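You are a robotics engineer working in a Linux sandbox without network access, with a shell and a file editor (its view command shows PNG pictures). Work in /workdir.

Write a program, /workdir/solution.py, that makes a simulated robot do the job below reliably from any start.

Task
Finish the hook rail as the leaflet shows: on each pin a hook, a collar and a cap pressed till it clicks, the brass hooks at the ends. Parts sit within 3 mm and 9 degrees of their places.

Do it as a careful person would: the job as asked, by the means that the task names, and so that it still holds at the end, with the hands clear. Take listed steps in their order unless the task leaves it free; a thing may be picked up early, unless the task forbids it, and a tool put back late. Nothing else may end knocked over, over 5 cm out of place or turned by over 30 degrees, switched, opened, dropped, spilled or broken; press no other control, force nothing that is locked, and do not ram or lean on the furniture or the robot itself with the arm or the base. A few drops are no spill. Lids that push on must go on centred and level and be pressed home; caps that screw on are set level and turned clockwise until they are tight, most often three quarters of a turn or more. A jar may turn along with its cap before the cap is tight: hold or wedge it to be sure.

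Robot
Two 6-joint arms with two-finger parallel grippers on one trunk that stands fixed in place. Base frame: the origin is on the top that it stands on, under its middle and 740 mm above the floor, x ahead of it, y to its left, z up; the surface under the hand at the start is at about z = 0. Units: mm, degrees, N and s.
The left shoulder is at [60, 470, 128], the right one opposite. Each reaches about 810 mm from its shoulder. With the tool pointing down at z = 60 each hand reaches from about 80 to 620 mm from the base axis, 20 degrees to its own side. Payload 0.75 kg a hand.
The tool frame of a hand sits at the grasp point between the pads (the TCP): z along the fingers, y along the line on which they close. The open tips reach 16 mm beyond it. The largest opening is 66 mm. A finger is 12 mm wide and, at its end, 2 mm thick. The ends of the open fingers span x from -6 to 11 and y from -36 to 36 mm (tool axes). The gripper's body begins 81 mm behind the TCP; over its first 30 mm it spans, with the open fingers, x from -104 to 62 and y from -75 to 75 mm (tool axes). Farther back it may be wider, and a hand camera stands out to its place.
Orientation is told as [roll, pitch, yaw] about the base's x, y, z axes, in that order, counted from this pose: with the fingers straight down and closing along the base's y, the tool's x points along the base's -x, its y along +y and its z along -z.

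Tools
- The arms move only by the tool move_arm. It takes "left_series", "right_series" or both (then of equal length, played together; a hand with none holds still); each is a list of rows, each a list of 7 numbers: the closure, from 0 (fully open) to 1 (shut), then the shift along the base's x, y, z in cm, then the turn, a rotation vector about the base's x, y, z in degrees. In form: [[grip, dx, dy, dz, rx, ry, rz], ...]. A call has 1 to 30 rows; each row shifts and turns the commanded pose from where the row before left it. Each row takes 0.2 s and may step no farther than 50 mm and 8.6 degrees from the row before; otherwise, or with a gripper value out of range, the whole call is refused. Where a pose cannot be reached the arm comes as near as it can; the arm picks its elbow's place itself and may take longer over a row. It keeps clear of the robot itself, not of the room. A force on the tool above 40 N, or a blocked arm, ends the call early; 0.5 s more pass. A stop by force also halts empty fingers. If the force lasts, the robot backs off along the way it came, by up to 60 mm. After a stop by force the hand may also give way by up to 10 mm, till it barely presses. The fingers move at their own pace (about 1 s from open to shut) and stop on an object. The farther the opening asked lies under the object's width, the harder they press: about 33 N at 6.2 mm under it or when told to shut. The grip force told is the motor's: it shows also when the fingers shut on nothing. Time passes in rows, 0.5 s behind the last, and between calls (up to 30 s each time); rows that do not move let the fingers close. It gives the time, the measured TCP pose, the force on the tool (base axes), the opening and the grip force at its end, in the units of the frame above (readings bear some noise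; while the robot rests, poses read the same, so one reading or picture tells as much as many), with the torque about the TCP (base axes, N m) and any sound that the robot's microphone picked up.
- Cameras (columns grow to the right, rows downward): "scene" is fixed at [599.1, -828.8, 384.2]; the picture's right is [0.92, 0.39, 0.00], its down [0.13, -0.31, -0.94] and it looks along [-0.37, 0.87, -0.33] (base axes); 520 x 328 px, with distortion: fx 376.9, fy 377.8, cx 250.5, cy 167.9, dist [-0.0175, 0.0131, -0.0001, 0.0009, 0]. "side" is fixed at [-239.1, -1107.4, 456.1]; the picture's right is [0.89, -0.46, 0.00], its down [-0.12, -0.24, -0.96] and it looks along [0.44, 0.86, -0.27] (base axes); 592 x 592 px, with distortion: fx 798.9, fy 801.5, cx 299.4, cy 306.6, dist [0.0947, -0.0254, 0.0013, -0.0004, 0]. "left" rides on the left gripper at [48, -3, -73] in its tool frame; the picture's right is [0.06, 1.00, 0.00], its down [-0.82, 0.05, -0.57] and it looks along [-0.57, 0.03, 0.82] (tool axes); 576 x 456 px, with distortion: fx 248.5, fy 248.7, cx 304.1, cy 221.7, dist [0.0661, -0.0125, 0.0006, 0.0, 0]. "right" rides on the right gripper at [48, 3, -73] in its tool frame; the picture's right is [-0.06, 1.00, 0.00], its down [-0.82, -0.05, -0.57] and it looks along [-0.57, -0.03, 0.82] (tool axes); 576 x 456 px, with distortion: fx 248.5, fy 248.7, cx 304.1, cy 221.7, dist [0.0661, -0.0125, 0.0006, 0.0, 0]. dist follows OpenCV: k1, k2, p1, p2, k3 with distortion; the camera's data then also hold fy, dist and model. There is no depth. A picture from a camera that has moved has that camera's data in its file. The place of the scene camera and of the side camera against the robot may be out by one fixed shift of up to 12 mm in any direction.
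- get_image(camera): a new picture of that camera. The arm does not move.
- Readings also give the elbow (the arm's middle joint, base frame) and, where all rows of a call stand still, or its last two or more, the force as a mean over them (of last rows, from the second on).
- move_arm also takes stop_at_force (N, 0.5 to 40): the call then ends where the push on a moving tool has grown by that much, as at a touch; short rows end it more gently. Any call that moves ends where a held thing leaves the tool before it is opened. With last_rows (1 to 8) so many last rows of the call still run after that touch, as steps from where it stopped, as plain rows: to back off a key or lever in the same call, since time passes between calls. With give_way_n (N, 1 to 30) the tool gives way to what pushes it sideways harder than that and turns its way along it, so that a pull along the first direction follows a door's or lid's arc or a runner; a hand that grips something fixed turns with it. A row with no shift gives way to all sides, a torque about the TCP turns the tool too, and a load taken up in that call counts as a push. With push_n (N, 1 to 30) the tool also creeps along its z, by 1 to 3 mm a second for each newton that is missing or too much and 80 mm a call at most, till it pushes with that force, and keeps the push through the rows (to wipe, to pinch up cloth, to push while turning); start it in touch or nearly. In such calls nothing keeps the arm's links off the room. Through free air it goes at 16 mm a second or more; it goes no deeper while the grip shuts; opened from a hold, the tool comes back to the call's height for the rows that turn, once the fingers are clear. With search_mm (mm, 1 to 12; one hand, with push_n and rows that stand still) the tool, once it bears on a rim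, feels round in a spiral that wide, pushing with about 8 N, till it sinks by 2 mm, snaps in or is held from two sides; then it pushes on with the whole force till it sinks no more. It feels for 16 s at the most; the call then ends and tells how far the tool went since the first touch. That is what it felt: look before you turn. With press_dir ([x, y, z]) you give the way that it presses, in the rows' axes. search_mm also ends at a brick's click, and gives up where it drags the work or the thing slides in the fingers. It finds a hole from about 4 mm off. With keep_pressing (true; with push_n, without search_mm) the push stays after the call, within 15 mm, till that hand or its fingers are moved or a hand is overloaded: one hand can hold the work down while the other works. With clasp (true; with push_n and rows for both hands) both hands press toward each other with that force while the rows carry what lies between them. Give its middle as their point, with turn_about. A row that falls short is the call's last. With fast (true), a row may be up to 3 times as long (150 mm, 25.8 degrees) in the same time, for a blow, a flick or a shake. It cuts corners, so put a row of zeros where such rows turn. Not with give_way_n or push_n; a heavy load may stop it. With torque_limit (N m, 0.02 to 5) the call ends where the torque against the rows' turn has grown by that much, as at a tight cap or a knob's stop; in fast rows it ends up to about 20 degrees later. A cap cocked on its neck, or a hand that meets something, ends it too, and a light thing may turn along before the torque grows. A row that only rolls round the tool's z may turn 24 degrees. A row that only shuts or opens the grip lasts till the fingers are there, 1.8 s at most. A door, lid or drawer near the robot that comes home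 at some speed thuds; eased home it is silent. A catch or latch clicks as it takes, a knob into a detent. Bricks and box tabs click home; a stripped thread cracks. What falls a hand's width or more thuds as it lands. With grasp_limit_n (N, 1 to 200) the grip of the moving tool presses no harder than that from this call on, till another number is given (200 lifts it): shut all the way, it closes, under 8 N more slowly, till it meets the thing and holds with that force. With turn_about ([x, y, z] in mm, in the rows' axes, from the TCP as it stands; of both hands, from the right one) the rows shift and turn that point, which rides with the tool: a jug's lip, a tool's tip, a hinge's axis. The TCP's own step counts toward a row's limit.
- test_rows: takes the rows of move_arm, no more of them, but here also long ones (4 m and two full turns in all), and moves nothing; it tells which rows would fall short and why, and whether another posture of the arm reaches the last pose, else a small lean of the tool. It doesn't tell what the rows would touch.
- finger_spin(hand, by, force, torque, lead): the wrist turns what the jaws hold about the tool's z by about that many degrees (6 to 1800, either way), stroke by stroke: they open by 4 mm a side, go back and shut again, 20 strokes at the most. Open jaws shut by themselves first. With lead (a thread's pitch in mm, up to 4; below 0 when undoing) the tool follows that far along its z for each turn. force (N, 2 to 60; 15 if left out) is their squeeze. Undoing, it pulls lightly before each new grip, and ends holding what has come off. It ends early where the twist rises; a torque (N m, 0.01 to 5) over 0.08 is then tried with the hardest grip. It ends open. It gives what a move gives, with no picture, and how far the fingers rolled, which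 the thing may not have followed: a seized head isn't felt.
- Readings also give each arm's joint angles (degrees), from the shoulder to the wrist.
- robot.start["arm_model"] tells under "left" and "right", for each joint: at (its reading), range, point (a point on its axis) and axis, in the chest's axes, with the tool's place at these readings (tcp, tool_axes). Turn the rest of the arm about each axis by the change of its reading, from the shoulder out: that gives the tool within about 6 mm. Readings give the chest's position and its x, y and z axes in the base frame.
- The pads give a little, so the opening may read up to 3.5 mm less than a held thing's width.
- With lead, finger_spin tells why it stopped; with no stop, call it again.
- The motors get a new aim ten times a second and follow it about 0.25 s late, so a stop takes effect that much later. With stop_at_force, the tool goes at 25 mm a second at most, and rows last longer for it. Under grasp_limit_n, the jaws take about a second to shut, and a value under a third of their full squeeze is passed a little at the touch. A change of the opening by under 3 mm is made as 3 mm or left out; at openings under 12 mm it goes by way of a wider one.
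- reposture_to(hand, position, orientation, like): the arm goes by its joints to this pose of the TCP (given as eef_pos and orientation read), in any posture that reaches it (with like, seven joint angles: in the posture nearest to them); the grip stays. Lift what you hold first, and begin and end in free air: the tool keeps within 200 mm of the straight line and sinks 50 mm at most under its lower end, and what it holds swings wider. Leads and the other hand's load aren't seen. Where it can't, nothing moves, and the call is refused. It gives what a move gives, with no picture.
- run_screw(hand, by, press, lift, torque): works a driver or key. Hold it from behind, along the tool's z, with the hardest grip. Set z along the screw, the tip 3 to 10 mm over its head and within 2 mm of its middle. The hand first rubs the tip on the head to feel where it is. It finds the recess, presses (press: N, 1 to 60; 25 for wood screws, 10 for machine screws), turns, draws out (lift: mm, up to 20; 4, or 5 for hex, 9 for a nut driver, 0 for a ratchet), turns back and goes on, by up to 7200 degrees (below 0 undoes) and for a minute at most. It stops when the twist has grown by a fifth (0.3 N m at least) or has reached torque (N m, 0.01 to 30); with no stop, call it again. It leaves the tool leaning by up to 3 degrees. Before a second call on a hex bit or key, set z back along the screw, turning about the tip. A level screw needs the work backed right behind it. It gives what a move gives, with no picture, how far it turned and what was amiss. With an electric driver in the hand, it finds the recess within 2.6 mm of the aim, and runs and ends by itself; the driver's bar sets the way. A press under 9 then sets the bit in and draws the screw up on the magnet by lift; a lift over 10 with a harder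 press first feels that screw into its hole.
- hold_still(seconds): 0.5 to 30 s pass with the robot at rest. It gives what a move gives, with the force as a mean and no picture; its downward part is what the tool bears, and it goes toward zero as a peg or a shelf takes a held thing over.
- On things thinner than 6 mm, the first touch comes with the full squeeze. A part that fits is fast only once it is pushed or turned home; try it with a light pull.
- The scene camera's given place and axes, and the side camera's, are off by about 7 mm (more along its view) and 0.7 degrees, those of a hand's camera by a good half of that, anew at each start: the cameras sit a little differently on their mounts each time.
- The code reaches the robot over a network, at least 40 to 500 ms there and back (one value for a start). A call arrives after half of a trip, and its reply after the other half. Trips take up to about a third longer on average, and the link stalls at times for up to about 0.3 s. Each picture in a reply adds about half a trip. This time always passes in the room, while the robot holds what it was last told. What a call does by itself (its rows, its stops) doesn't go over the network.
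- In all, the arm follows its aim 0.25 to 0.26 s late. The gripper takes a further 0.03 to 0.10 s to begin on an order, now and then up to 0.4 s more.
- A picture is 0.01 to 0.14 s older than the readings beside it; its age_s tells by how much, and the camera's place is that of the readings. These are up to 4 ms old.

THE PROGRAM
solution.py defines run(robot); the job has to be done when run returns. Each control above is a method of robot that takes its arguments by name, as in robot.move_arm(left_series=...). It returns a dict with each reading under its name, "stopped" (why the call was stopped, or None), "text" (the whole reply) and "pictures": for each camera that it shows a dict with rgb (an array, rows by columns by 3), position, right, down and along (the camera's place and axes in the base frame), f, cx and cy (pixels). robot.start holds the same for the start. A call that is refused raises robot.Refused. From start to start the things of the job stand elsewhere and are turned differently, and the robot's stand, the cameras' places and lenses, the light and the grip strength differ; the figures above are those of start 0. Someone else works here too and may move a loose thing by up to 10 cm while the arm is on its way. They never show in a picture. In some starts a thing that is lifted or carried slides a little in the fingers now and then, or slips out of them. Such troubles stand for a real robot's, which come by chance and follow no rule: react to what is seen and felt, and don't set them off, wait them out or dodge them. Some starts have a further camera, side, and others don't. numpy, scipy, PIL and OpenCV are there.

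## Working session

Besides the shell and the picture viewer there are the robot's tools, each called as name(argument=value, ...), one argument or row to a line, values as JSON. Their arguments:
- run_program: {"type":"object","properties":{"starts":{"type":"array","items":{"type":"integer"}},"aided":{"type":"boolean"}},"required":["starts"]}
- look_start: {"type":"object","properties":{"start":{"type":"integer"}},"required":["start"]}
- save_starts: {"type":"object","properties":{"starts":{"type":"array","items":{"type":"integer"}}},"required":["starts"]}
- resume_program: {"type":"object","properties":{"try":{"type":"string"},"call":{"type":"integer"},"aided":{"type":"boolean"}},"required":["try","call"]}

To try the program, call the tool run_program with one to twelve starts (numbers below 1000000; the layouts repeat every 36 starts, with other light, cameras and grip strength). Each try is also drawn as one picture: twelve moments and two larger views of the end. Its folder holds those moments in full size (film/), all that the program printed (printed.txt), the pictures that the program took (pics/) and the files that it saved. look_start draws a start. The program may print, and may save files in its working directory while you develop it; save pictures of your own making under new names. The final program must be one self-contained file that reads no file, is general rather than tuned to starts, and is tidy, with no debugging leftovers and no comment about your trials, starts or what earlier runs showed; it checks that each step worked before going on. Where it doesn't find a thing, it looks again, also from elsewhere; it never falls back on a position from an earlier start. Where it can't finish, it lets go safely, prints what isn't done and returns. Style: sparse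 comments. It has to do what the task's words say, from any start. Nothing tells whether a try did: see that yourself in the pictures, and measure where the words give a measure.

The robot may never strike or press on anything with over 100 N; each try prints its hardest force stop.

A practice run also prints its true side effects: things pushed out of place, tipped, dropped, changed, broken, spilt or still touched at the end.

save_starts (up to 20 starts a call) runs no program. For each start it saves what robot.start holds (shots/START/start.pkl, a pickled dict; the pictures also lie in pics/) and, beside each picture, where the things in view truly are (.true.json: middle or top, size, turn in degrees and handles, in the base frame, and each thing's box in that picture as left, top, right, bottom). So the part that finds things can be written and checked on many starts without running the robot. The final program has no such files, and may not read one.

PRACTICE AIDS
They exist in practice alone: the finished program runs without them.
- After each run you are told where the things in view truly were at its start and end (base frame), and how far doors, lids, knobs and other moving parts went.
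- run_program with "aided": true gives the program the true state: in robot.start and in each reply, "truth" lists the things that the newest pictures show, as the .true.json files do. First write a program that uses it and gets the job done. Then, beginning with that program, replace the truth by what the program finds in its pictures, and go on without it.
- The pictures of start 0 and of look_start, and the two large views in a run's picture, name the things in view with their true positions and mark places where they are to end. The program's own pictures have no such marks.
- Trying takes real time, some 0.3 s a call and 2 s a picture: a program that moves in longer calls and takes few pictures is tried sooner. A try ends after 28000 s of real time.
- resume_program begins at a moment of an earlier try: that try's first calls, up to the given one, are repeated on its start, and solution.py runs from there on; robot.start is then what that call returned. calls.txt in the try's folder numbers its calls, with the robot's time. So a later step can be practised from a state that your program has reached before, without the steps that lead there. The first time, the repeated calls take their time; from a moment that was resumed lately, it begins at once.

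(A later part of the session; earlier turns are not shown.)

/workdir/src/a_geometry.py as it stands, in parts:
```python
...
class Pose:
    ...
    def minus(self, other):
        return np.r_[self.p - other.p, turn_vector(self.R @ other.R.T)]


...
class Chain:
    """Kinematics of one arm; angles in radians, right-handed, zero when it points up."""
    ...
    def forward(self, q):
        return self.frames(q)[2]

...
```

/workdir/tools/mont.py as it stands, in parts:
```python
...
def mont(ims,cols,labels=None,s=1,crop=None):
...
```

```bash
cd /workdir; ls; ls runs src tools; cat src/a_geometry.py; cat /tmp/motion0.py
```

```text
pics
runs
shots
solution.py
src
start0
tools
runs:
003_start0
004_start0
004_start1
004_start13
005_start0
006_start18
006_start19
006_start22
006_start26
006_start3
006_start30
006_start35
006_start5
006_start6
006_start9

src:
a_geometry.py

tools:
cam.py
errfit.py
fake.py
kin.py
mont.py
railba.py
import cv2
import numpy as np
from scipy import ndimage as ndi
from scipy.spatial.transform import Rotation

UP = np.array([0.0, 0.0, 1.0])
DOWN = np.diag([-1.0, 1.0, -1.0])


def turn(vector):
    return cv2.Rodrigues(np.asarray(vector, float))[0]


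def turn_vector(matrix):
    return Rotation.from_matrix(matrix).as_rotvec()


def about(axis, angle):
    c, s = np.cos(angle), np.sin(angle)
    i, j = (axis + 1) % 3, (axis + 2) % 3
    m = np.eye(3)
    m[i, i], m[j, j], m[j, i], m[i, j] = c, c, s, -s
    return m


def unit(v):
    v = np.asarray(v, float)
    return v / np.maximum(np.linalg.norm(v, axis=-1, keepdims=True), 1e-9)


def wrap(angle):
    return (angle + np.pi) % (2 * np.pi) - np.pi


class Pose:
    def __init__(self, p=(0, 0, 0), R=None):
        self.p = np.array(p, float)
        self.R = np.eye(3) if R is None else R

    def __matmul__(self, other):
        return Pose(self.p + self.R @ other.p, self.R @ other.R)

    def __call__(self, points):
        return np.asarray(points, float) @ self.R.T + self.p

    def inv(self):
        return Pose(-self.R.T @ self.p, self.R.T)

    def shifted(self, shift):
        return Pose(self.p + shift, self.R)

    def nudged(self, x):
        return Pose(self.p + x[:3], turn(x[3:6]) @ self.R)

    def minus(self, other):
        return np.r_[self.p - other.p, turn_vector(self.R @ other.R.T)]


def hand_down(p, yaw=0.0):
    return Pose(p, about(2, yaw) @ DOWN)


class Chain:
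    """Kinematics of one arm; angles in radians, right-handed, zero when it points up."""
    UPPER = np.array([59.5, 0.0, 300.0])
    FORE, HAND = 300.0, 199.75
    AXES = (2, 1, 1, 2, 1, 2)
    LOW = np.radians([-170, -95, 26, -150, 12, -171])
    HIGH = np.radians([170, 68, 170, 150, 121, 171])

    def __init__(self, shoulder):
        self.shoulder = np.array(shoulder, float)

    def frames(self, q):
        R, p, points, axes = np.eye(3), self.shoulder, [], []
        for j, axis in enumerate(self.AXES):
            points.append(p)
            axes.append(R[:, axis])
            R = R @ about(axis, q[j])
            if j == 1:
                p = p + R @ self.UPPER
            elif j == 2:
                p = p + R[:, 2] * self.FORE
        return np.array(points), np.array(axes), Pose(p + R[:, 2] * self.HAND, R)

    def forward(self, q):
        return self.frames(q)[2]

    def jacobian(self, q):
        points, axes, tool = self.frames(q)
        return np.vstack([np.cross(axes, tool.p - points).T, axes.T])

    def weights(self, q):
        points, axes, tool = self.frames(q)
        masses = ((1.3, (points[1] + points[2]) / 2), (1.2, (points[2] + points[4]) / 2),
                  (1.0, tool([0, 0, -100])))
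        moments = np.zeros(6)
        for (mass, centre), last in zip(masses, (2, 3, 5)):
            arms = np.cross(centre - points[:last], -UP)
            moments[:last] += mass * 0.00981 * (arms * axes[:last]).sum(1)
        return moments

    def inverse(self, pose):
        w = pose.p - pose.R[:, 2] * self.HAND - self.shoulder
        radius, upper = np.hypot(w[0], w[1]), np.linalg.norm(self.UPPER)
        kink = np.arctan2(self.UPPER[0], self.UPPER[2])
        cosine = (w @ w - upper ** 2 - self.FORE ** 2) / (2 * upper * self.FORE)
        bend = np.arccos(np.clip(cosine, -1, 1))
        q0 = np.arctan2(w[1], w[0])
        q1 = (np.arctan2(radius, w[2]) - kink
              - np.arctan2(self.FORE * np.sin(bend), upper + self.FORE * np.cos(bend)))
        m = (about(2, q0) @ about(1, q1 + bend + kink)).T @ pose.R
        return np.array([q0, q1, bend + kink, np.arctan2(m[1, 2], m[0, 2]),
                         np.arccos(np.clip(m[2, 2], -1, 1)), np.arctan2(m[2, 1], -m[2, 0])])

    def margin(self, q):
        return np.degrees(min((q - self.LOW).min(), (self.HIGH - q).min()))

class Slack:
    """Learns how far each joint's aim has to lead the joint against sag and friction."""
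    PRIOR = np.radians([[0, 0, 0.2, 0], [0.25, 0, 0.6, 0.07], [-0.83, 0, 0.4, 0.05],
                        [0, 0, 0.2, 0], [0.05, 0, 0.25, 0], [0, 0, 0.25, 0]])
    SPREAD = np.radians([[0.05, 0, 0.08, 0], [0.4, 0.08, 0.3, 0.05], [0.4, 0.15, 0.2, 0.05],
                         [0.2, 0.8, 0.1, 0.2], [0.2, 0.4, 0.1, 0.2], [0.05, 0, 0.1, 0]])
    NOISE = np.radians([0.05, 0.1, 0.08, 0.08, 0.08, 0.08])

    def __init__(self, chain):
        self.chain = chain
        self.x = np.r_[self.PRIOR.ravel(), np.zeros(6)]
        self.P = np.diag(np.r_[self.SPREAD.ravel(), [0.5] * 3, [0.002] * 3] ** 2)

    def terms(self, q, way):
        g = self.chain.weights(q)
        H = np.zeros((6, 30))
        for j in range(6):
            H[j, 4 * j:4 * j + 4] = 1, g[j], way[j], way[j] * abs(g[j])
        H[:, 24:] = np.linalg.pinv(self.chain.jacobian(q))
        return H

    def lead(self, q, way):
        return self.terms(q, way) @ self.x

    def learn(self, q, way, lead):
        H = self.terms(q, way)
        for j in np.flatnonzero(way):
            h = H[j]
            s = h @ self.P @ h + self.NOISE[j] ** 2
            miss = lead[j] - h @ self.x
            s *= max(1.0, miss ** 2 / s / 9)
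            gain = self.P @ h / s
            self.x += gain * miss
            self.P -= np.outer(gain, h @ self.P)


class Arm:
    def __init__(self, robot, side):
        self.robot, self.side = robot, side
        start = robot.start
        self.chain = Chain(np.add(start["arm_model"][side]["point"][1], [0, 0, 128]))
        self.slack = Slack(self.chain)
        self.closure = 0.0
        self.take(start)
        self.aim = self.read

    def take(self, reply):
        R = Rotation.from_euler("xyz", reply[self.side + "_orientation"], degrees=True).as_matrix()
        self.read = Pose(reply[self.side + "_eef_pos"], R @ DOWN)
        self.q = self.chain.inverse(self.read)
        self.gap = reply[self.side + "_finger_gap"]
        self.reply = reply

    def play(self, aims, **options):
        rows = []
        for aim in aims:
            step = aim.minus(self.aim)
            n = int(max(np.linalg.norm(step[:3]) / 48, np.degrees(np.linalg.norm(step[3:])) / 8.3)) + 1
            rows += [[self.closure, *(step[:3] / n / 10), *np.degrees(step[3:] / n)]] * n
            self.aim = aim
        for k in range(0, len(rows), 30):
            series = [[float(v) for v in row] for row in rows[k:k + 30]]
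            self.take(self.robot.move_arm(**{self.side + "_series": series}, **options))
            if self.reply["stopped"]:
                print('STOP', self.reply["stopped"])

    def line(self, q0, q1, step=35.0):
        a, b = self.chain.forward(q0), self.chain.forward(q1)
        swing = max(np.abs(q1 - q0)[3:].max(), np.linalg.norm(b.minus(a)[3:]))
        n = int(max(np.linalg.norm(b.p - a.p) / step, np.degrees(swing) / 7.5)) + 1
        path = []
        for t in np.arange(1, n + 1) / n:
            mixed = q0 + t * (q1 - q0)
            q = self.chain.inverse(Pose(a.p + t * (b.p - a.p), self.chain.forward(mixed).R))
            path.append(q if self.chain.margin(q) > -2 and abs(q[5] - mixed[5]) < 1 else mixed)
        return path

    def follow(self, path, settle=2):
        aims, last, way = [], self.q, np.zeros(6)
        for q in path:
            moving = np.abs(q - last) > np.radians(0.03)
            way = np.where(moving, np.sign(q - last), way)
            last = np.where(moving, q, last)
            lead = self.slack.lead(q, way)
            aims.append(self.chain.forward(q + lead))
        relaxed = self.chain.forward(q + self.slack.lead(q, 0 * way))
        q0 = self.q
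        self.play(aims + aims[-1:] * settle + [relaxed])
        LOG.append(('move', self.side, dict(q0=q0, path=np.array(path), way=way, lead=lead, q=self.q, settle=settle, r=slim(self.reply))))
        self.slack.learn(self.q, way, q + lead - self.q)

    def go(self, *poses, step=35.0, settle=2):
        path = [self.q]
        for pose in poses:
            path += self.line(path[-1], self.chain.inverse(pose), step)
        self.follow(path[1:], settle)

LOG=[]
def slim(r): return {k:v for k,v in r.items() if k not in('text','truth','pictures')}
```

```bash
cd /workdir; cat /tmp/body.py; cat tools/cam.py tools/mont.py tools/railba.py; cat /tmp/summ.py
```

```text
import pickle
def run(robot):
    arms={h:Arm(robot,h) for h in('left','right')}
    T=robot.start['truth']
    rail=np.array([t for t in T if 'rail' in t['name']][0]['centre'])
    rng=np.random.default_rng(int(T[0]['centre'][0]))
    def pic(a,tag):
        r=robot.get_image(camera=a.side); p=dict(r['pictures'][a.side]); del p['rgb']
        LOG.append(('pic',a.side,dict(pic=p,q=a.q,r=slim(a.reply),truth=r['truth'],tag=tag)))
    def ok(a,P): return a.chain.margin(a.chain.inverse(P))>0
    def look(a,p,yaw,tag,tilt=(0,0),g=0,via=None):
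        P=hand_down(p,np.radians(yaw)).nudged(np.r_[0,0,0,np.radians(tilt),0])
        if not ok(a,P): print('skip',tag,p,yaw); return
        a.closure=g
        if via:
            V=[Pose([*a.read.p[:2],via],a.read.R),Pose([*P.p[:2],via],P.R)]
            a.go(*[v for v in V if ok(a,v)],P,settle=int(rng.integers(1,4)))
        else: a.go(P,settle=int(rng.integers(1,4)))
        pic(a,tag)
    arms['right'].go(hand_down([260,-400,230]))
    for h,sg in(('left',1),('right',-1)):
        a=arms[h]
        end=rail[1]+sg*160; mid=rail[1]+sg*80
        if sg*end<40: end=sg*40
        if sg*mid<30: mid=sg*30
        look(a,[rail[0]+10,end,200],0,'rail')
        look(a,[rail[0]+20,mid,100],0,'rail')
        look(a,[rail[0]-10,end,110],-sg*70,'rail',g=0.3)
        look(a,[rail[0]-25,end,90],-sg*179,'rail',g=0.5)
        look(a,[rail[0]-10,mid,100],-sg*179,'rail',g=0.77)
        look(a,[rail[0]-60,end+sg*40,150],-sg*130,'rail',g=0.0)
        look(a,[rail[0]-40,end+sg*60,140],-sg*60,'rail',tilt=(0,-25))
        ys=rail[1]+(np.array([270,370,470]) if sg>0 else -np.array([220,320,420]))
        for x,yaw in((rail[0]-30,0),(rail[0]+140,0)):
            for y in ys: look(a,[x,y,170],yaw,'survey')
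            ys=ys[::-1]
        mine=[t for t in T if 'rail' not in t['name'] and 'cloth' not in t['name'] and ('hook' in t['name'])==(sg>0)]
        n=0
        for t in mine:
            odd=t['foot_top_z'][0]<17
            c=np.array(t['centre'])
            if not odd and sg<0 and rng.random()<0.6: continue
            z=max(t['foot_top_z'][1]+45,80) if odd or sg<0 else 115
            yaws=[0,rng.choice([-70,70])] if odd or sg<0 else [(t['yaw']+270+180)%360-180]
            if sg>0 and not odd and c[0]>480: yaws=[0]
            for yaw in yaws:
                if c[0]>500 and sg>0 and abs(yaw)<60 and c[0]+125>660: yaw=70
                look(a,[c[0],c[1],z],yaw,t['name'],via=135 if sg>0 else None)
        a.go(hand_down([*a.read.p[:2],180]),hand_down([260,sg*400,230]))
    pickle.dump(LOG,open('log.pkl','wb'))
import numpy as np, cv2, pickle
from kin import *
class Cam:
    def __init__(s,pic,p=None,R=None):
        s.rgb=pic['rgb']; s.f=np.array([pic['f'],pic.get('fy',pic['f'])]); s.c=np.array([pic['cx'],pic['cy']]); s.d=np.array(pic['dist'],float)
        M=np.array([pic['right'],pic['down'],pic['along']]).T
        u,_,vt=np.linalg.svd(M); s.R=u@vt if R is None else R; s.p=np.array(pic['position'],float) if p is None else p
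    def pix(s,X):
        x=X[...,:2]/np.maximum(X[...,2:],1e-3); r2=np.minimum((x**2).sum(-1,keepdims=True),4); k1,k2,p1,p2,k3=s.d
        a,b=x[...,:1],x[...,1:]
        y=x*(1+r2*(k1+r2*(k2+r2*k3)))+np.concatenate([2*p1*a*b+p2*(r2+2*a*a),p1*(r2+2*b*b)+2*p2*a*b],-1)
        return y*s.f+s.c
    def proj(s,P,p=None,R=None):
        return s.pix((np.asarray(P,float)-(s.p if p is None else p))@(s.R if R is None else R))
    def ray(s,uv):
        K=np.array([[s.f[0],0,s.c[0]],[0,s.f[1],s.c[1]],[0,0,1]])
        uv=np.asarray(uv,float)
        x=cv2.undistortPointsIter(uv.reshape(-1,1,2),K,s.d,None,None,(3,20,1e-6)).reshape(-1,2)
        return np.c_[x,np.ones(len(x))].reshape(uv.shape[:-1]+(3,))
    def onz(s,uv,z):
        d=s.ray(uv)@s.R.T
        return s.p+d*((z-s.p[2])/d[...,2])[...,None]
def shots(run):
    log=pickle.load(open(run+'/log.pkl','rb')); out=[]; last=None; prev={}
    for tag,h,c,r in log:
        if tag=='pic': out.append(dict(h=h,pic=r['pictures'][h],r=last,truth=r.get('truth'),prev=prev.get(h)))
        else:
            if last is not None and h: prev[h]=last
            last=r
    return out
import cv2, numpy as np, sys
def mont(ims,cols,labels=None,s=1,crop=None):
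    out=[]
    for k,im in enumerate(ims):
        if isinstance(im,str):
            lab=im.split('/')[-1][:-4]; im=cv2.imread(im)
        else: lab=str(k)
        if labels: lab=str(labels[k])
        if crop: im=im[crop[1]:crop[3],crop[0]:crop[2]]
        if s!=1: im=cv2.resize(im,None,fx=s,fy=s,interpolation=cv2.INTER_CUBIC if s>1 else cv2.INTER_AREA)
        im=im.copy()
        cv2.putText(im,lab,(3,14),0,0.5,(0,255,255),1)
        out.append(im)
    h=max(i.shape[0] for i in out); w=max(i.shape[1] for i in out)
    out=[cv2.copyMakeBorder(i,0,h-i.shape[0],0,w-i.shape[1],0) for i in out]
    while len(out)%cols: out.append(np.zeros_like(out[0]))
    return np.vstack([np.hstack(out[k:k+cols]) for k in range(0,len(out),cols)])
import sys; sys.path.insert(0,'tools')
from cam import *; from mont import *
from scipy.optimize import least_squares
from scipy import ndimage as ndi
def blobs(rgb):
    f=cv2.GaussianBlur(rgb.astype(np.float32),(0,0),0.6)
    R,G,B=f[...,0],f[...,1],f[...,2]
    red=(R-G)/(R+G+20); mask=((red>0.2)&(R>40)).astype(np.uint8)
    near=cv2.dilate(cv2.morphologyEx(mask,cv2.MORPH_OPEN,np.ones((9,9))),np.ones((17,17)))>0
    s=(R-B)/(R+B+20); k=cv2.getStructuringElement(cv2.MORPH_ELLIPSE,(19,19))
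    bg=cv2.morphologyEx(s,cv2.MORPH_CLOSE,k); d=bg-s
    lab,n=ndi.label((d>0.12)&near&(G>35)); out=[]
    for i,sl in enumerate(ndi.find_objects(lab)):
        if max(sl[0].stop-sl[0].start,sl[1].stop-sl[1].start)>22: continue
        y0,y1,x0,x1=sl[0].start-3,sl[0].stop+3,sl[1].start-3,sl[1].stop+3
        if y0<0 or x0<0 or y1>456 or x1>576: continue
        m=lab[y0:y1,x0:x1]==i+1
        if m.sum()<6: continue
        ss=s[y0:y1,x0:x1]; lo=np.percentile(ss[m],15); hi=np.percentile(ss[~ndi.binary_dilation(m,iterations=2)],30)
        if hi-lo<0.12: continue
        w=np.clip((lo+0.7*(hi-lo)-ss)/(0.45*(hi-lo)),0,1)*ndi.binary_dilation(m,iterations=1)
        yy,xx=np.mgrid[y0:y1,x0:x1]
        out.append(((w*xx).sum()/w.sum(),(w*yy).sum()/w.sum(),w.sum()))
    return np.array(out).reshape(-1,3),red
def model(g,c):
    sp,xp,zp,xs,zs=g[:5]
    return np.array([[c[0]+x,c[1]+k*sp,z] for x,z in((xp,zp),(xs,zs)) for k in range(-2,3)])
def cpose(c,x): return c.p+x[:3],Rot.from_rotvec(x[3:6]).as_matrix()@c.R
def pnp(c,P,U,x0=np.zeros(6),sp=15,sr=0.06):
    f=lambda x:np.r_[(c.proj(P,*cpose(c,x))-U).ravel(),x[:3]/sp,x[3:]/sr]
    return least_squares(f,x0,method='lm').x
def assoc(c,B,M):
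    best=None; u=c.proj(M)
    for b in B:
        for j in range(len(M)):
            if np.linalg.norm(b[:2]-u[j])>60: continue
            x=pnp(c,M[j:j+1],b[None,:2])
            for tol in (16,8,4):
                D=np.linalg.norm(c.proj(M,*cpose(c,x))[:,None]-B[None,:,:2],axis=2); i=np.where(D.min(1)<tol)[0]; k=D.argmin(1)[i]
                if len(i)==0: break
                x=pnp(c,M[i],B[k,:2],x)
            sc=len(i)-0.1*np.sum((x[:3]/15)**2)
            if best is None or sc>best[0]: best=(sc,x,i,k)
    return best
def edges(c,p,R,red,g,ctr,rng):
    hw,hl,zt=g[5:8]; out=[]
    for side,(n,t,ext,off) in enumerate((([1,0],[0,1],hl,hw),([-1,0],[0,1],hl,hw),([0,1],[1,0],hw,hl),([0,-1],[1,0],hw,hl))):
        n=np.r_[n,0.];t=np.r_[t,0.]
        a=np.arange(-ext+4,ext-3,4.); P=np.r_[ctr[:2],zt]+n*off+a[:,None]*t
        if (p-P[0])@n>-3: continue
        u=c.proj(P,p,R); tt=c.proj(P+t,p,R)-u; nn=np.c_[-tt[:,1],tt[:,0]]; nn/=np.linalg.norm(nn,axis=1)[:,None]
        nn*=np.sign(((c.proj(P+n,p,R)-u)*nn).sum(1))[:,None]
        s=np.arange(-rng-3,rng+3.01,0.25); X=u[:,None]+nn[:,None]*s[None,:,None]
        ok=(X.min(1)>1).all(1)&(X.max(1)<[574,454]).all(1)&(((P-p)@R)[:,2]>20)
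        for i in np.where(ok)[0]:
            pr=ndi.map_coordinates(red,[X[i,:,1],X[i,:,0]],order=1); hi=pr[:6].mean(); lo=pr[-6:].mean()
            lum=ndi.map_coordinates(c.rgb[...,0].astype(float),[X[i,:,1],X[i,:,0]],order=1)
            if hi<0.22 or lo>hi-0.12 or lum.min()<45: continue
            e=s[0]+0.25*np.clip((pr-lo)/(hi-lo),0,1).sum()-0.125
            out.append((side,a[i],*(u[i]+nn[i]*e),*nn[i]))
    return np.array(out).reshape(-1,6)
def epts(E,g,ctr):
    hw,hl,zt=g[5:8]; s=E[:,0].astype(int)
    N=np.array([[hw,0],[-hw,0],[0,hl],[0,-hl]])[s]; T=np.array([[0,1],[0,1],[1,0],[1,0]])[s]
    return np.c_[ctr[:2]+N+T*E[:,1:2],np.full(len(s),zt)]
if __name__=='__main__':
    g=np.array([80.,13,54,-11,34,23,189.5,30])
    D=[]
    for run in sys.argv[1:]:
        S=shots(run); ctr=np.array([t for t in S[0]['truth'] if 'rail' in t['name']][0]['centre'])
        for n,s in enumerate(S):
            c=Cam(s['pic']); B,red=blobs(c.rgb)
            a=assoc(c,B,model(g,ctr)) if len(B) else None
            if a is None or len(a[2])<4: continue
            D.append(dict(run=run,n=n,c=c,x=a[1],i=a[2],U=B[a[3]],red=red,ctr=ctr,s=s))
    print(len(D))
    for it,rng in enumerate((8,4,2,2)):
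        for d in D: d['E']=edges(d['c'],*cpose(d['c'],d['x']),d['red'],g,d['ctr'],rng)
        def res(d,x,g):
            c=d['c']; p,R=cpose(c,x); E=d['E']
            r1=(c.proj(model(g,d['ctr'])[d['i']],p,R)-d['U'][:,:2]).ravel()
            r2=((c.proj(epts(E,g,d['ctr']),p,R)-E[:,2:4])*E[:,4:6]).sum(1)
            return np.r_[r1,r2*0.4,x[:3]/30,x[3:]/0.2]
        def inner(g):
            out=[]
            for d in D:
                d['x']=least_squares(lambda x:res(d,x,g),d['x'],loss='soft_l1',f_scale=0.3).x
                r=res(d,d['x'],g); out.append(np.sign(r)*np.sqrt(2*0.09*(np.sqrt(1+r*r/0.09)-1)))
            return np.concatenate(out)
        free=[0,1,2,3,4,5]
        for k in range(2):
            r0=inner(g); J=[]
            for j in free:
                g2=g.copy(); g2[j]+=0.1; J.append((inner(g2)-r0)/0.1)
            g[free]-=np.linalg.lstsq(np.array(J).T,r0,rcond=None)[0]
        inner(g); print(g.round(2),np.sqrt(np.mean(np.concatenate([res(d,d['x'],g)[:2*len(d['i'])] for d in D])**2)))
    pickle.dump([dict(run=d['run'],n=d['n'],h=d['s']['h'],r=d['s']['r'],prev=d['s']['prev'],pic={k:v for k,v in d['s']['pic'].items() if k!='rgb'},pose=cpose(d['c'],d['x']),i=d['i'],U=d['U'],E=d['E'],ctr=d['ctr']) for d in D]+[g],open('/tmp/ba.pkl','wb'))
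    for d in D[:40]:
        print(d['run'][-2:],d['n'],len(d['i']),len(d['E']),d['x'][:3].round(1),np.degrees(d['x'][3:]).round(1),np.abs(res(d,d['x'],g)[:2*len(d['i'])]).max().round(2))
import pickle, json, glob, numpy as np
def truth(i):
    seen={}
    for f in sorted(glob.glob(f'shots/{i}/pics/*.true.json')):
        for t in json.load(open(f))['things']:
            seen[(t['name'],tuple(t['centre']))]=t
    return list(seen.values())
if __name__=='__main__':
  for i in range(36):
    s=pickle.load(open(f'shots/{i}/start.pkl','rb'))
    T=truth(i)
    print(i,list(s['pictures']),s['left_eef_pos'],s['right_eef_pos'],s['chest position'],s['arm_model']['left']['point'][0],s['arm_model']['right']['point'][0], len(T))
    names=sorted(set(t['name'] for t in T))
    for n in names:
        L=[t for t in T if t['name']==n]
        print('    ',n,L[0]['size'],L[0]['foot_top_z'],[(int(t['centre'][0]),int(t['centre'][1]))+((int(t['yaw']),) if 'hook' in n or 'rail' in n else ()) for t in L])
```

View /workdir/start0/pics/000_scene.png

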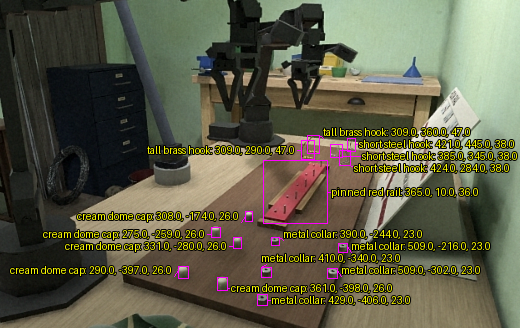

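```bash
cd /workdir; cp /tmp/motion0.py /tmp/body.py /tmp/summ.py tools/; ls runs/006_start3 runs/006_start3/pics | head -70; cat > tools/l6.py <<'E'
import sys; sys.path.insert(0,'/workdir/tools'); sys.path.insert(0,'/workdir/src')
import pickle, glob, cv2, numpy as np
def load(run):
    log=pickle.load(open(run+'/log.pkl','rb'))
    files={h:[f for f in sorted(glob.glob(f'{run}/pics/*_{h}.png')) if '/000_' not in f] for h in('left','right')}
    n={'left':0,'right':0}; pics=[]
    for k,h,d in log:
        if k=='pic':
            d['file']=files[h][n[h]]; n[h]+=1; d['h']=h; pics.append(d)
    return log,pics
def rgb(d): return cv2.imread(d['file'])[...,::-1].copy()
E
python -c "
import sys; sys.path.insert(0,'tools')
from l6 import *
from mont import *
log,pics=load('runs/006_start3')
print([(i,d['h'][0],d['tag']) for i,d in enumerate(pics)])
cv2.imwrite('/tmp/m.png',mont([d['file'] for d in pics if d['h']=='left'][:20],5,s=0.6))
"
```

```text
runs/006_start3:
calls.txt
film
film.png
log.pkl
pics
printed.txt
solution.py

runs/006_start3/pics:
000_left.json
000_left.png
000_right.json
000_right.png
000_scene.json
000_scene.png
000_side.json
000_side.png
003_left.json
003_left.png
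006_left.json
006_left.png
009_left.json
009_left.png
011_left.json
011_left.png
014_left.json
014_left.png
016_left.json
016_left.png
019_left.json
019_left.png
021_left.json
021_left.png
024_left.json
024_left.png
026_left.json
026_left.png
028_left.json
028_left.png
031_left.json
031_left.png
033_left.json
033_left.png
037_left.json
037_left.png
040_left.json
040_left.png
042_left.json
042_left.png
045_left.json
045_left.png
048_left.json
048_left.png
051_left.json
051_left.png
055_right.json
055_right.png
058_right.json
058_right.png
060_right.json
060_right.png
063_right.json
063_right.png
065_right.json
065_right.png
068_right.json
068_right.png
070_right.json
070_right.png
[(0, 'l', 'rail'), (1, 'l', 'rail'), (2, 'l', 'rail'), (3, 'l', 'rail'), (4, 'l', 'rail'), (5, 'l', 'rail'), (6, 'l', 'rail'), (7, 'l', 'survey'), (8, 'l', 'survey'), (9, 'l', 'survey'), (10, 'l', 'survey'), (11, 'l', 'survey'), (12, 'l', 'survey'), (13, 'l', 'tall brass hook'), (14, 'l', 'short steel hook'), (15, 'l', 'short steel hook'), (16, 'l', 'short steel hook'), (17, 'l', 'short steel hook'), (18, 'l', 'tall brass hook'), (19, 'r', 'rail'), (20, 'r', 'rail'), (21, 'r', 'rail'), (22, 'r', 'rail'), (23, 'r', 'rail'), (24, 'r', 'rail'), (25, 'r', 'rail'), (26, 'r', 'survey'), (27, 'r', 'survey'), (28, 'r', 'survey'), (29, 'r', 'survey'), (30, 'r', 'survey'), (31, 'r', 'survey'), (32, 'r', 'metal collar'), (33, 'r', 'metal collar'), (34, 'r', 'metal collar'), (35, 'r', 'metal collar'), (36, 'r', 'metal collar'), (37, 'r', 'metal collar'), (38, 'r', 'cream dome cap'), (39, 'r', 'cream dome cap'), (40, 'r', 'cream dome cap'), (41, 'r', 'cream dome cap')]
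```

View /tmp/m.png

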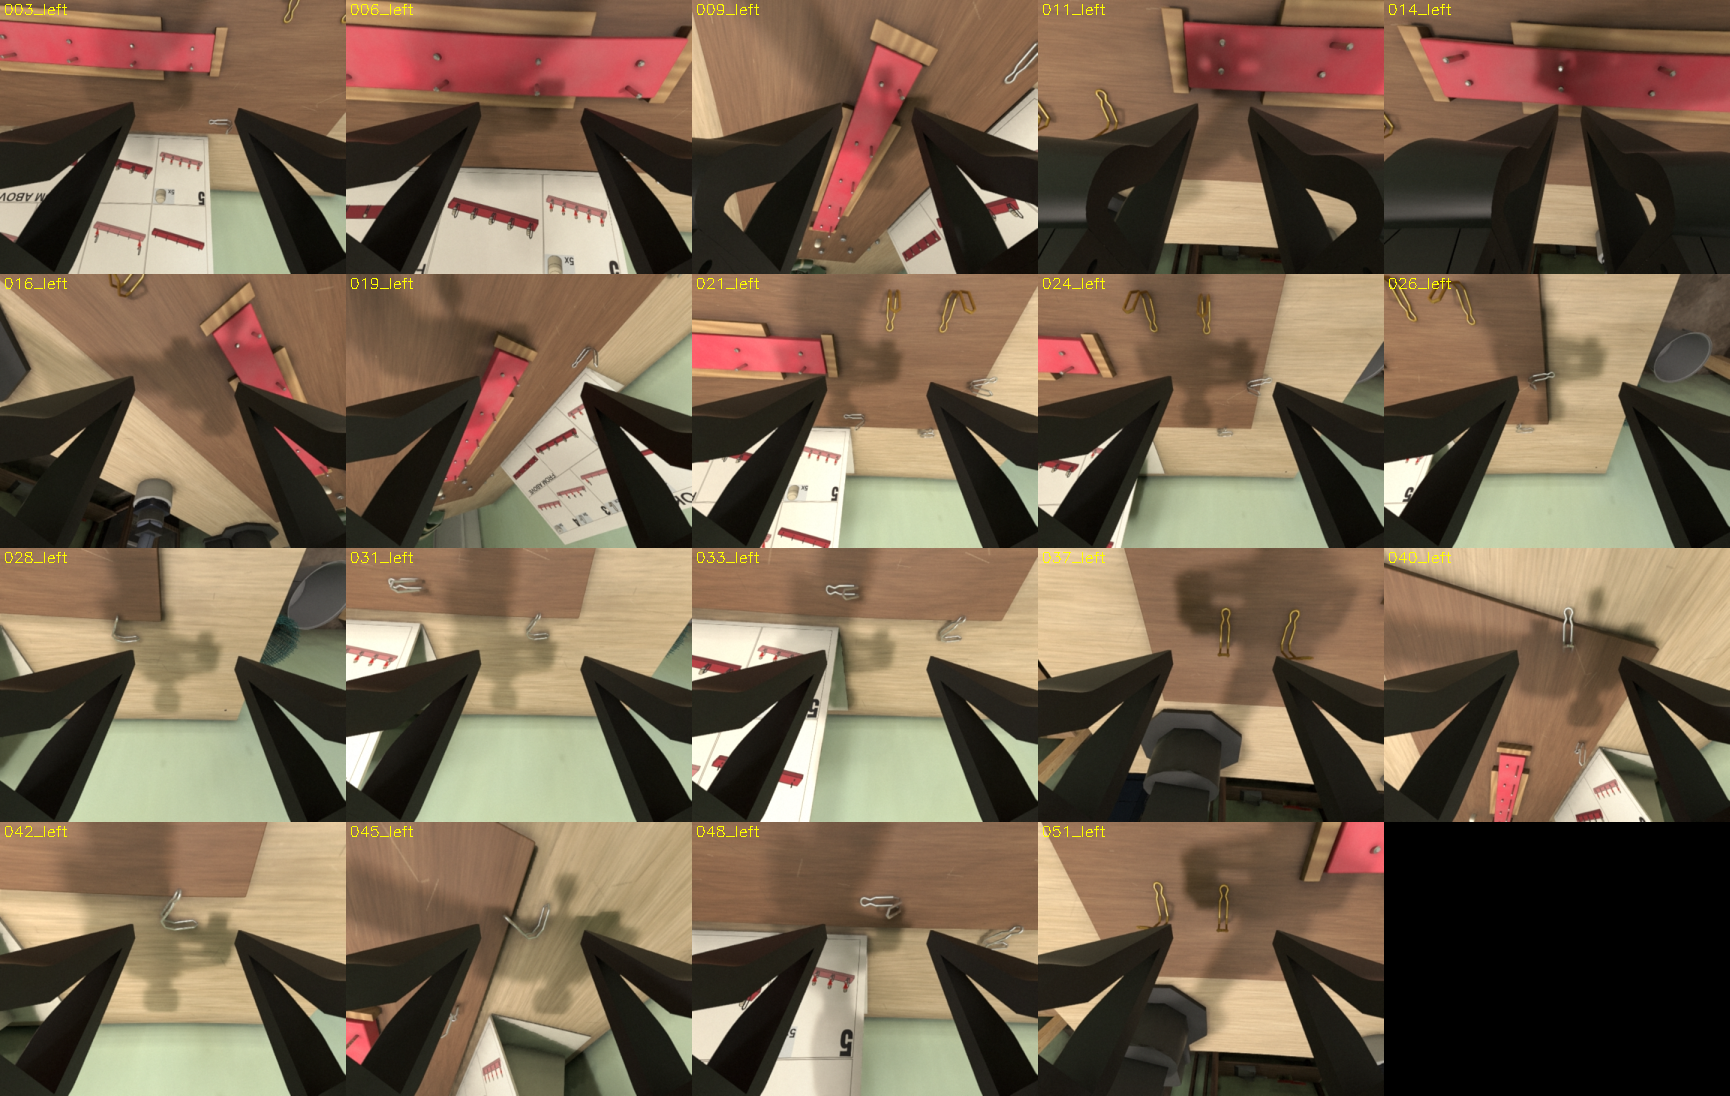

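```bash
cd /workdir; cat > /tmp/fr.py <<'E'
import sys; sys.path.insert(0,'tools')
from l6 import *
from a_geometry import *
import glob
np.set_printoptions(precision=2,suppress=True,linewidth=200)
rows=[]
for run in sorted(glob.glob('runs/006*')):
    log,pics=load(run)
    for h,sg in(('left',1),('right',-1)):
        ch=Chain([60,470*sg,128])
        M=[d for k,hh,d in log if k=='move' and hh==h]
        E=[]
        for n,d in enumerate(M):
            e=ch.forward(d['q']).minus(ch.forward(d['path'][-1]))
            E.append(e)
            rows.append((run,h,n,d,e))
        E=np.array(E)
        print(run[-8:],h,len(M),'rms first5',np.sqrt((E[:5,:3]**2).mean(0)),'rest',np.sqrt((E[5:,:3]**2).mean(0)),np.degrees(np.sqrt((E[5:,3:]**2).mean(0))),'max',np.abs(E[5:,:3]).max(0))
for s in(1,2,3):
    E=np.array([r[4] for r in rows if r[3]['settle']==s and r[2]>5]); print(s,len(E),np.sqrt((E[:,:3]**2).mean(0)),np.median(np.abs(E[:,:3]),0))
for r in rows[:26]:
    d=r[3]; print(r[2],d['settle'],d['way'].astype(int),np.degrees(d['q']-d['path'][-1]),r[4][:3],np.degrees(d['path'][-1]-(d['path'][-2] if len(d['path'])>1 else d['q0'])))
E
python /tmp/fr.py
```

```text
_start18 left 21 rms first5 [2.09 2.81 1.99] rest [3.66 1.52 2.78] [1.05 0.94 0.19] max [5.2 3.  5. ]
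_start18 right 31 rms first5 [1.81 1.91 8.11] rest [2.37 1.66 2.68] [0.77 0.73 0.24] max [5.1 3.1 5.6]
_start19 left 18 rms first5 [1.46 2.   6.22] rest [2.47 2.68 4.38] [1.36 0.96 0.25] max [4.4 4.9 8.6]
_start19 right 27 rms first5 [1.98 1.45 3.9 ] rest [1.9  1.37 1.  ] [0.48 0.61 0.17] max [3.3 3.4 2. ]
_start22 left 19 rms first5 [1.36 1.29 4.63] rest [2.52 2.06 4.05] [1.21 0.93 0.23] max [3.7 3.7 6.3]
_start22 right 21 rms first5 [1.62 0.82 2.74] rest [1.75 1.47 1.57] [0.44 0.57 0.23] max [3.8 2.4 4.1]
_start26 left 20 rms first5 [1.43 1.6  1.84] rest [2.12 1.26 4.13] [0.88 1.12 0.23] max [3.8 2.2 6.9]
_start26 right 23 rms first5 [1.   2.41 5.18] rest [1.72 1.24 2.03] [0.63 0.71 0.17] max [2.9 2.7 4.7]
6_start3 left 20 rms first5 [1.54 2.33 2.99] rest [2.13 1.26 4.63] [0.84 1.03 0.27] max [3.6 2.6 8.9]
6_start3 right 25 rms first5 [1.6  1.6  3.37] rest [1.84 1.12 2.14] [0.65 0.73 0.19] max [3.8 2.6 5.1]
_start30 left 21 rms first5 [2.69 2.24 3.94] rest [3.46 1.48 5.28] [1.01 0.85 0.22] max [6.6 2.8 8.2]
_start30 right 27 rms first5 [1.57 2.68 6.38] rest [2.06 1.6  3.07] [0.72 0.83 0.22] max [4.8 4.1 5.7]
_start35 left 20 rms first5 [2.13 2.13 2.73] rest [2.84 2.12 4.52] [0.94 0.88 0.16] max [5.2 4.  7.8]
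_start35 right 25 rms first5 [1.5  1.86 6.14] rest [1.18 1.02 1.34] [0.53 0.73 0.13] max [2.3 2.  3.3]
6_start5 left 20 rms first5 [1.65 1.08 3.65] rest [2.54 1.94 4.03] [1.08 1.07 0.2 ] max [4.  4.2 8.2]
6_start5 right 25 rms first5 [1.36 1.19 4.54] rest [2.06 0.96 1.83] [0.54 0.57 0.25] max [3.8 2.  5.5]
6_start6 left 20 rms first5 [1.65 2.01 2.44] rest [2.04 2.16 3.08] [1.12 1.07 0.27] max [3.4 4.7 4.5]
6_start6 right 29 rms first5 [1.26 1.29 6.2 ] rest [1.83 1.38 2.31] [0.66 0.65 0.14] max [3.5 4.4 4.4]
6_start9 left 18 rms first5 [2.7  1.17 3.55] rest [2.72 1.91 3.5 ] [0.86 0.94 0.26] max [4.6 4.4 6.4]
6_start9 right 28 rms first5 [1.2  2.1  7.07] rest [1.63 1.44 3.11] [0.67 0.59 0.23] max [2.9 2.8 5.4]
1 122 [2.37 1.47 3.09] [1.9 0.9 1.9]
2 117 [2.28 1.83 2.97] [1.7 1.3 1.6]
3 99 [2.22 1.42 3.17] [1.9 0.9 2.1]
0 2 [ 1 -1  1 -1 -1  1] [ 0.48  0.13 -0.94 -0.25  0.48  0.59] [3.1 0.7 4. ] [ 3.69 -1.84  5.51 -0.01 -3.85  3.69]
1 1 [-1  1 -1  1 -1 -1] [-0.35  0.06  0.08  0.07 -0.21 -0.47] [-1.6 -2.  -0.9] [-1.68  4.25 -1.54  0.06 -2.63 -1.71]
2 1 [ 1 -1  1 -1 -1  1] [ 0.41  0.17 -0.38 -1.18  1.09  0.71] [-2.1  0.3  0.8] [ 0.59 -1.26  1.54 -0.01 -0.28  6.96]
3 1 [-1 -1  1  1 -1  1] [ 0.13  0.67 -0.9   0.57  2.76 -0.16] [-1.9  5.3  0.1] [-0.13 -0.03  0.34  0.08 -0.36  7.12]
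4 3 [-1  1 -1 -1  1 -1] [ 0.    1.32 -1.72  0.22  3.11 -0.23] [-1.3  2.6 -1.5] [-1.94  3.71 -6.32 -0.19  1.76 -1.84]
5 3 [ 1 -1  1 -1  1 -1] [ 0.24  0.54 -0.85 -0.73  2.61  0.64] [-4.3  2.2  1.4] [ 1.4  -3.6   2.68 -0.03  0.53 -5.56]
6 3 [-1 -1  1  1 -1 -1] [ 0.8  -1.06  0.16 -1.95  0.51  2.47] [-3.1  3.   2.7] [-0.12 -0.84  1.59  1.91 -2.35 -7.02]
7 2 [ 1  1 -1 -1  1 -1] [ 0.15 -0.22 -0.45 -0.41  0.13  0.43] [ 1.  -1.2  3.5] [ 2.43  0.82 -1.5  -2.32  2.44 -3.16]
8 1 [ 1 -1  1  1 -1  1] [ 0.07 -1.23  1.06 -0.67 -0.22  0.31] [-5.2 -1.2  0.5] [ 6.62 -1.18  1.36  0.14  0.    6.53]
9 1 [ 1  1 -1  1  1  1] [ 0.41 -0.53  0.52 -0.85  0.41  0.69] [-3.9 -1.8 -0. ] [ 6.66  1.41 -1.3   0.22  0.02  6.58]
10 3 [-1  1 -1  1  1 -1] [ 0.24  0.52 -0.18 -0.61  0.35  0.18] [-0.1 -0.3 -3.1] [-0.67  6.77 -9.82  0.17  2.97 -0.73]
11 2 [-1  1 -1  1  1 -1] [ 0.01  0.81 -0.56 -0.33  0.02 -0.06] [ 2.6 -1.3 -3.4] [-4.36  0.18 -0.47  0.2   0.06 -4.34]
12 1 [-1  1 -1  1  1 -1] [ 0.15  0.72 -0.84 -0.28  0.34  0.26] [ 2.4 -0.5 -1.5] [-4.    1.62 -2.72  0.11  1.01 -3.98]
13 2 [ 1  1  1  1 -1  1] [-1.51  0.91 -0.47  1.63  2.04 -1.89] [-4.8 -0.2 -1.6] [ 0.    1.5   2.72 -0.   -4.22  0.  ]
14 1 [ 1  1  1 -1 -1 -1] [ 0.1  -0.41  1.12 -0.71 -0.29  0.62] [-4.8 -2.4 -2.5] [ 0.    2.07  2.85  0.   -4.92  0.  ]
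15 1 [-1  1  1  1 -1 -1] [-0.5  -0.62  0.83  1.   -0.26 -0.95] [-3.3 -0.8  0.2] [ 0.    2.07  2.85  0.   -4.92  0.  ]
16 3 [-1  1  1 -1 -1  1] [ 0.03 -0.1   0.93 -0.26 -0.06  0.1 ] [-4.4  0.2 -3.9] [-0.    0.95  2.53 -0.   -3.48 -0.  ]
17 1 [-1  1  1  1 -1 -1] [-0.49 -0.36  1.37  1.45 -0.34 -0.83] [-4.4  2.1 -3.7] [ 0.    0.99  3.16 -0.   -4.15  0.  ]
18 3 [ 1  1  1 -1 -1  1] [-0.73 -0.06  1.1   1.35 -0.47 -1.04] [-3.8 -0.7 -5. ] [ 0.    0.99  3.16 -0.   -4.15  0.  ]
19 1 [-1  1  1 -1 -1  1] [-1.    0.71 -0.84  1.07  2.49 -1.27] [-4.3  0.7  0.7] [ 0.    1.46  2.63  0.   -4.09  0.  ]
20 2 [ 1 -1 -1 -1  1  1] [-0.43 -0.6  -0.32 -0.17  0.22 -0.44] [-1.5 -1.8  3.9] [ 3.38 -4.1  -0.14 -0.    4.24  3.38]
0 2 [-1 -1  1  1  1 -1] [-0.78 -0.45 -1.38  0.73  0.84 -0.75] [ 0.8 -0.1  8.9] [-6.6  -3.63  3.38 -0.    0.17 -6.6 ]
1 3 [ 1  1 -1 -1  1  1] [ 0.17  0.87  0.62 -0.56 -0.52  0.42] [  1.    0.4 -10.6] [  1.38   7.19 -10.58  -0.07   3.48   1.38]
2 3 [ 1  1 -1  1 -1  1] [ 0.04 -0.35  1.28 -0.44 -1.    0.16] [ 0.3 -1.5 -3.3] [ 0.87  4.39 -3.63  0.14 -1.    0.8 ]
3 1 [-1 -1  1  1 -1 -1] [-0.34  1.49 -0.18  0.99  1.14 -0.32] [ -2.8  -2.5 -11.2] [-0.24 -1.51  2.2   0.04 -0.68 -7.26]
4 3 [ 1 -1  1 -1 -1 -1] [ 0.07  0.86 -1.55 -0.11  3.22  0.07] [-2.6 -3.1  1. ] [ 0.12 -0.14  0.35 -0.07 -0.37 -7.15]
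```

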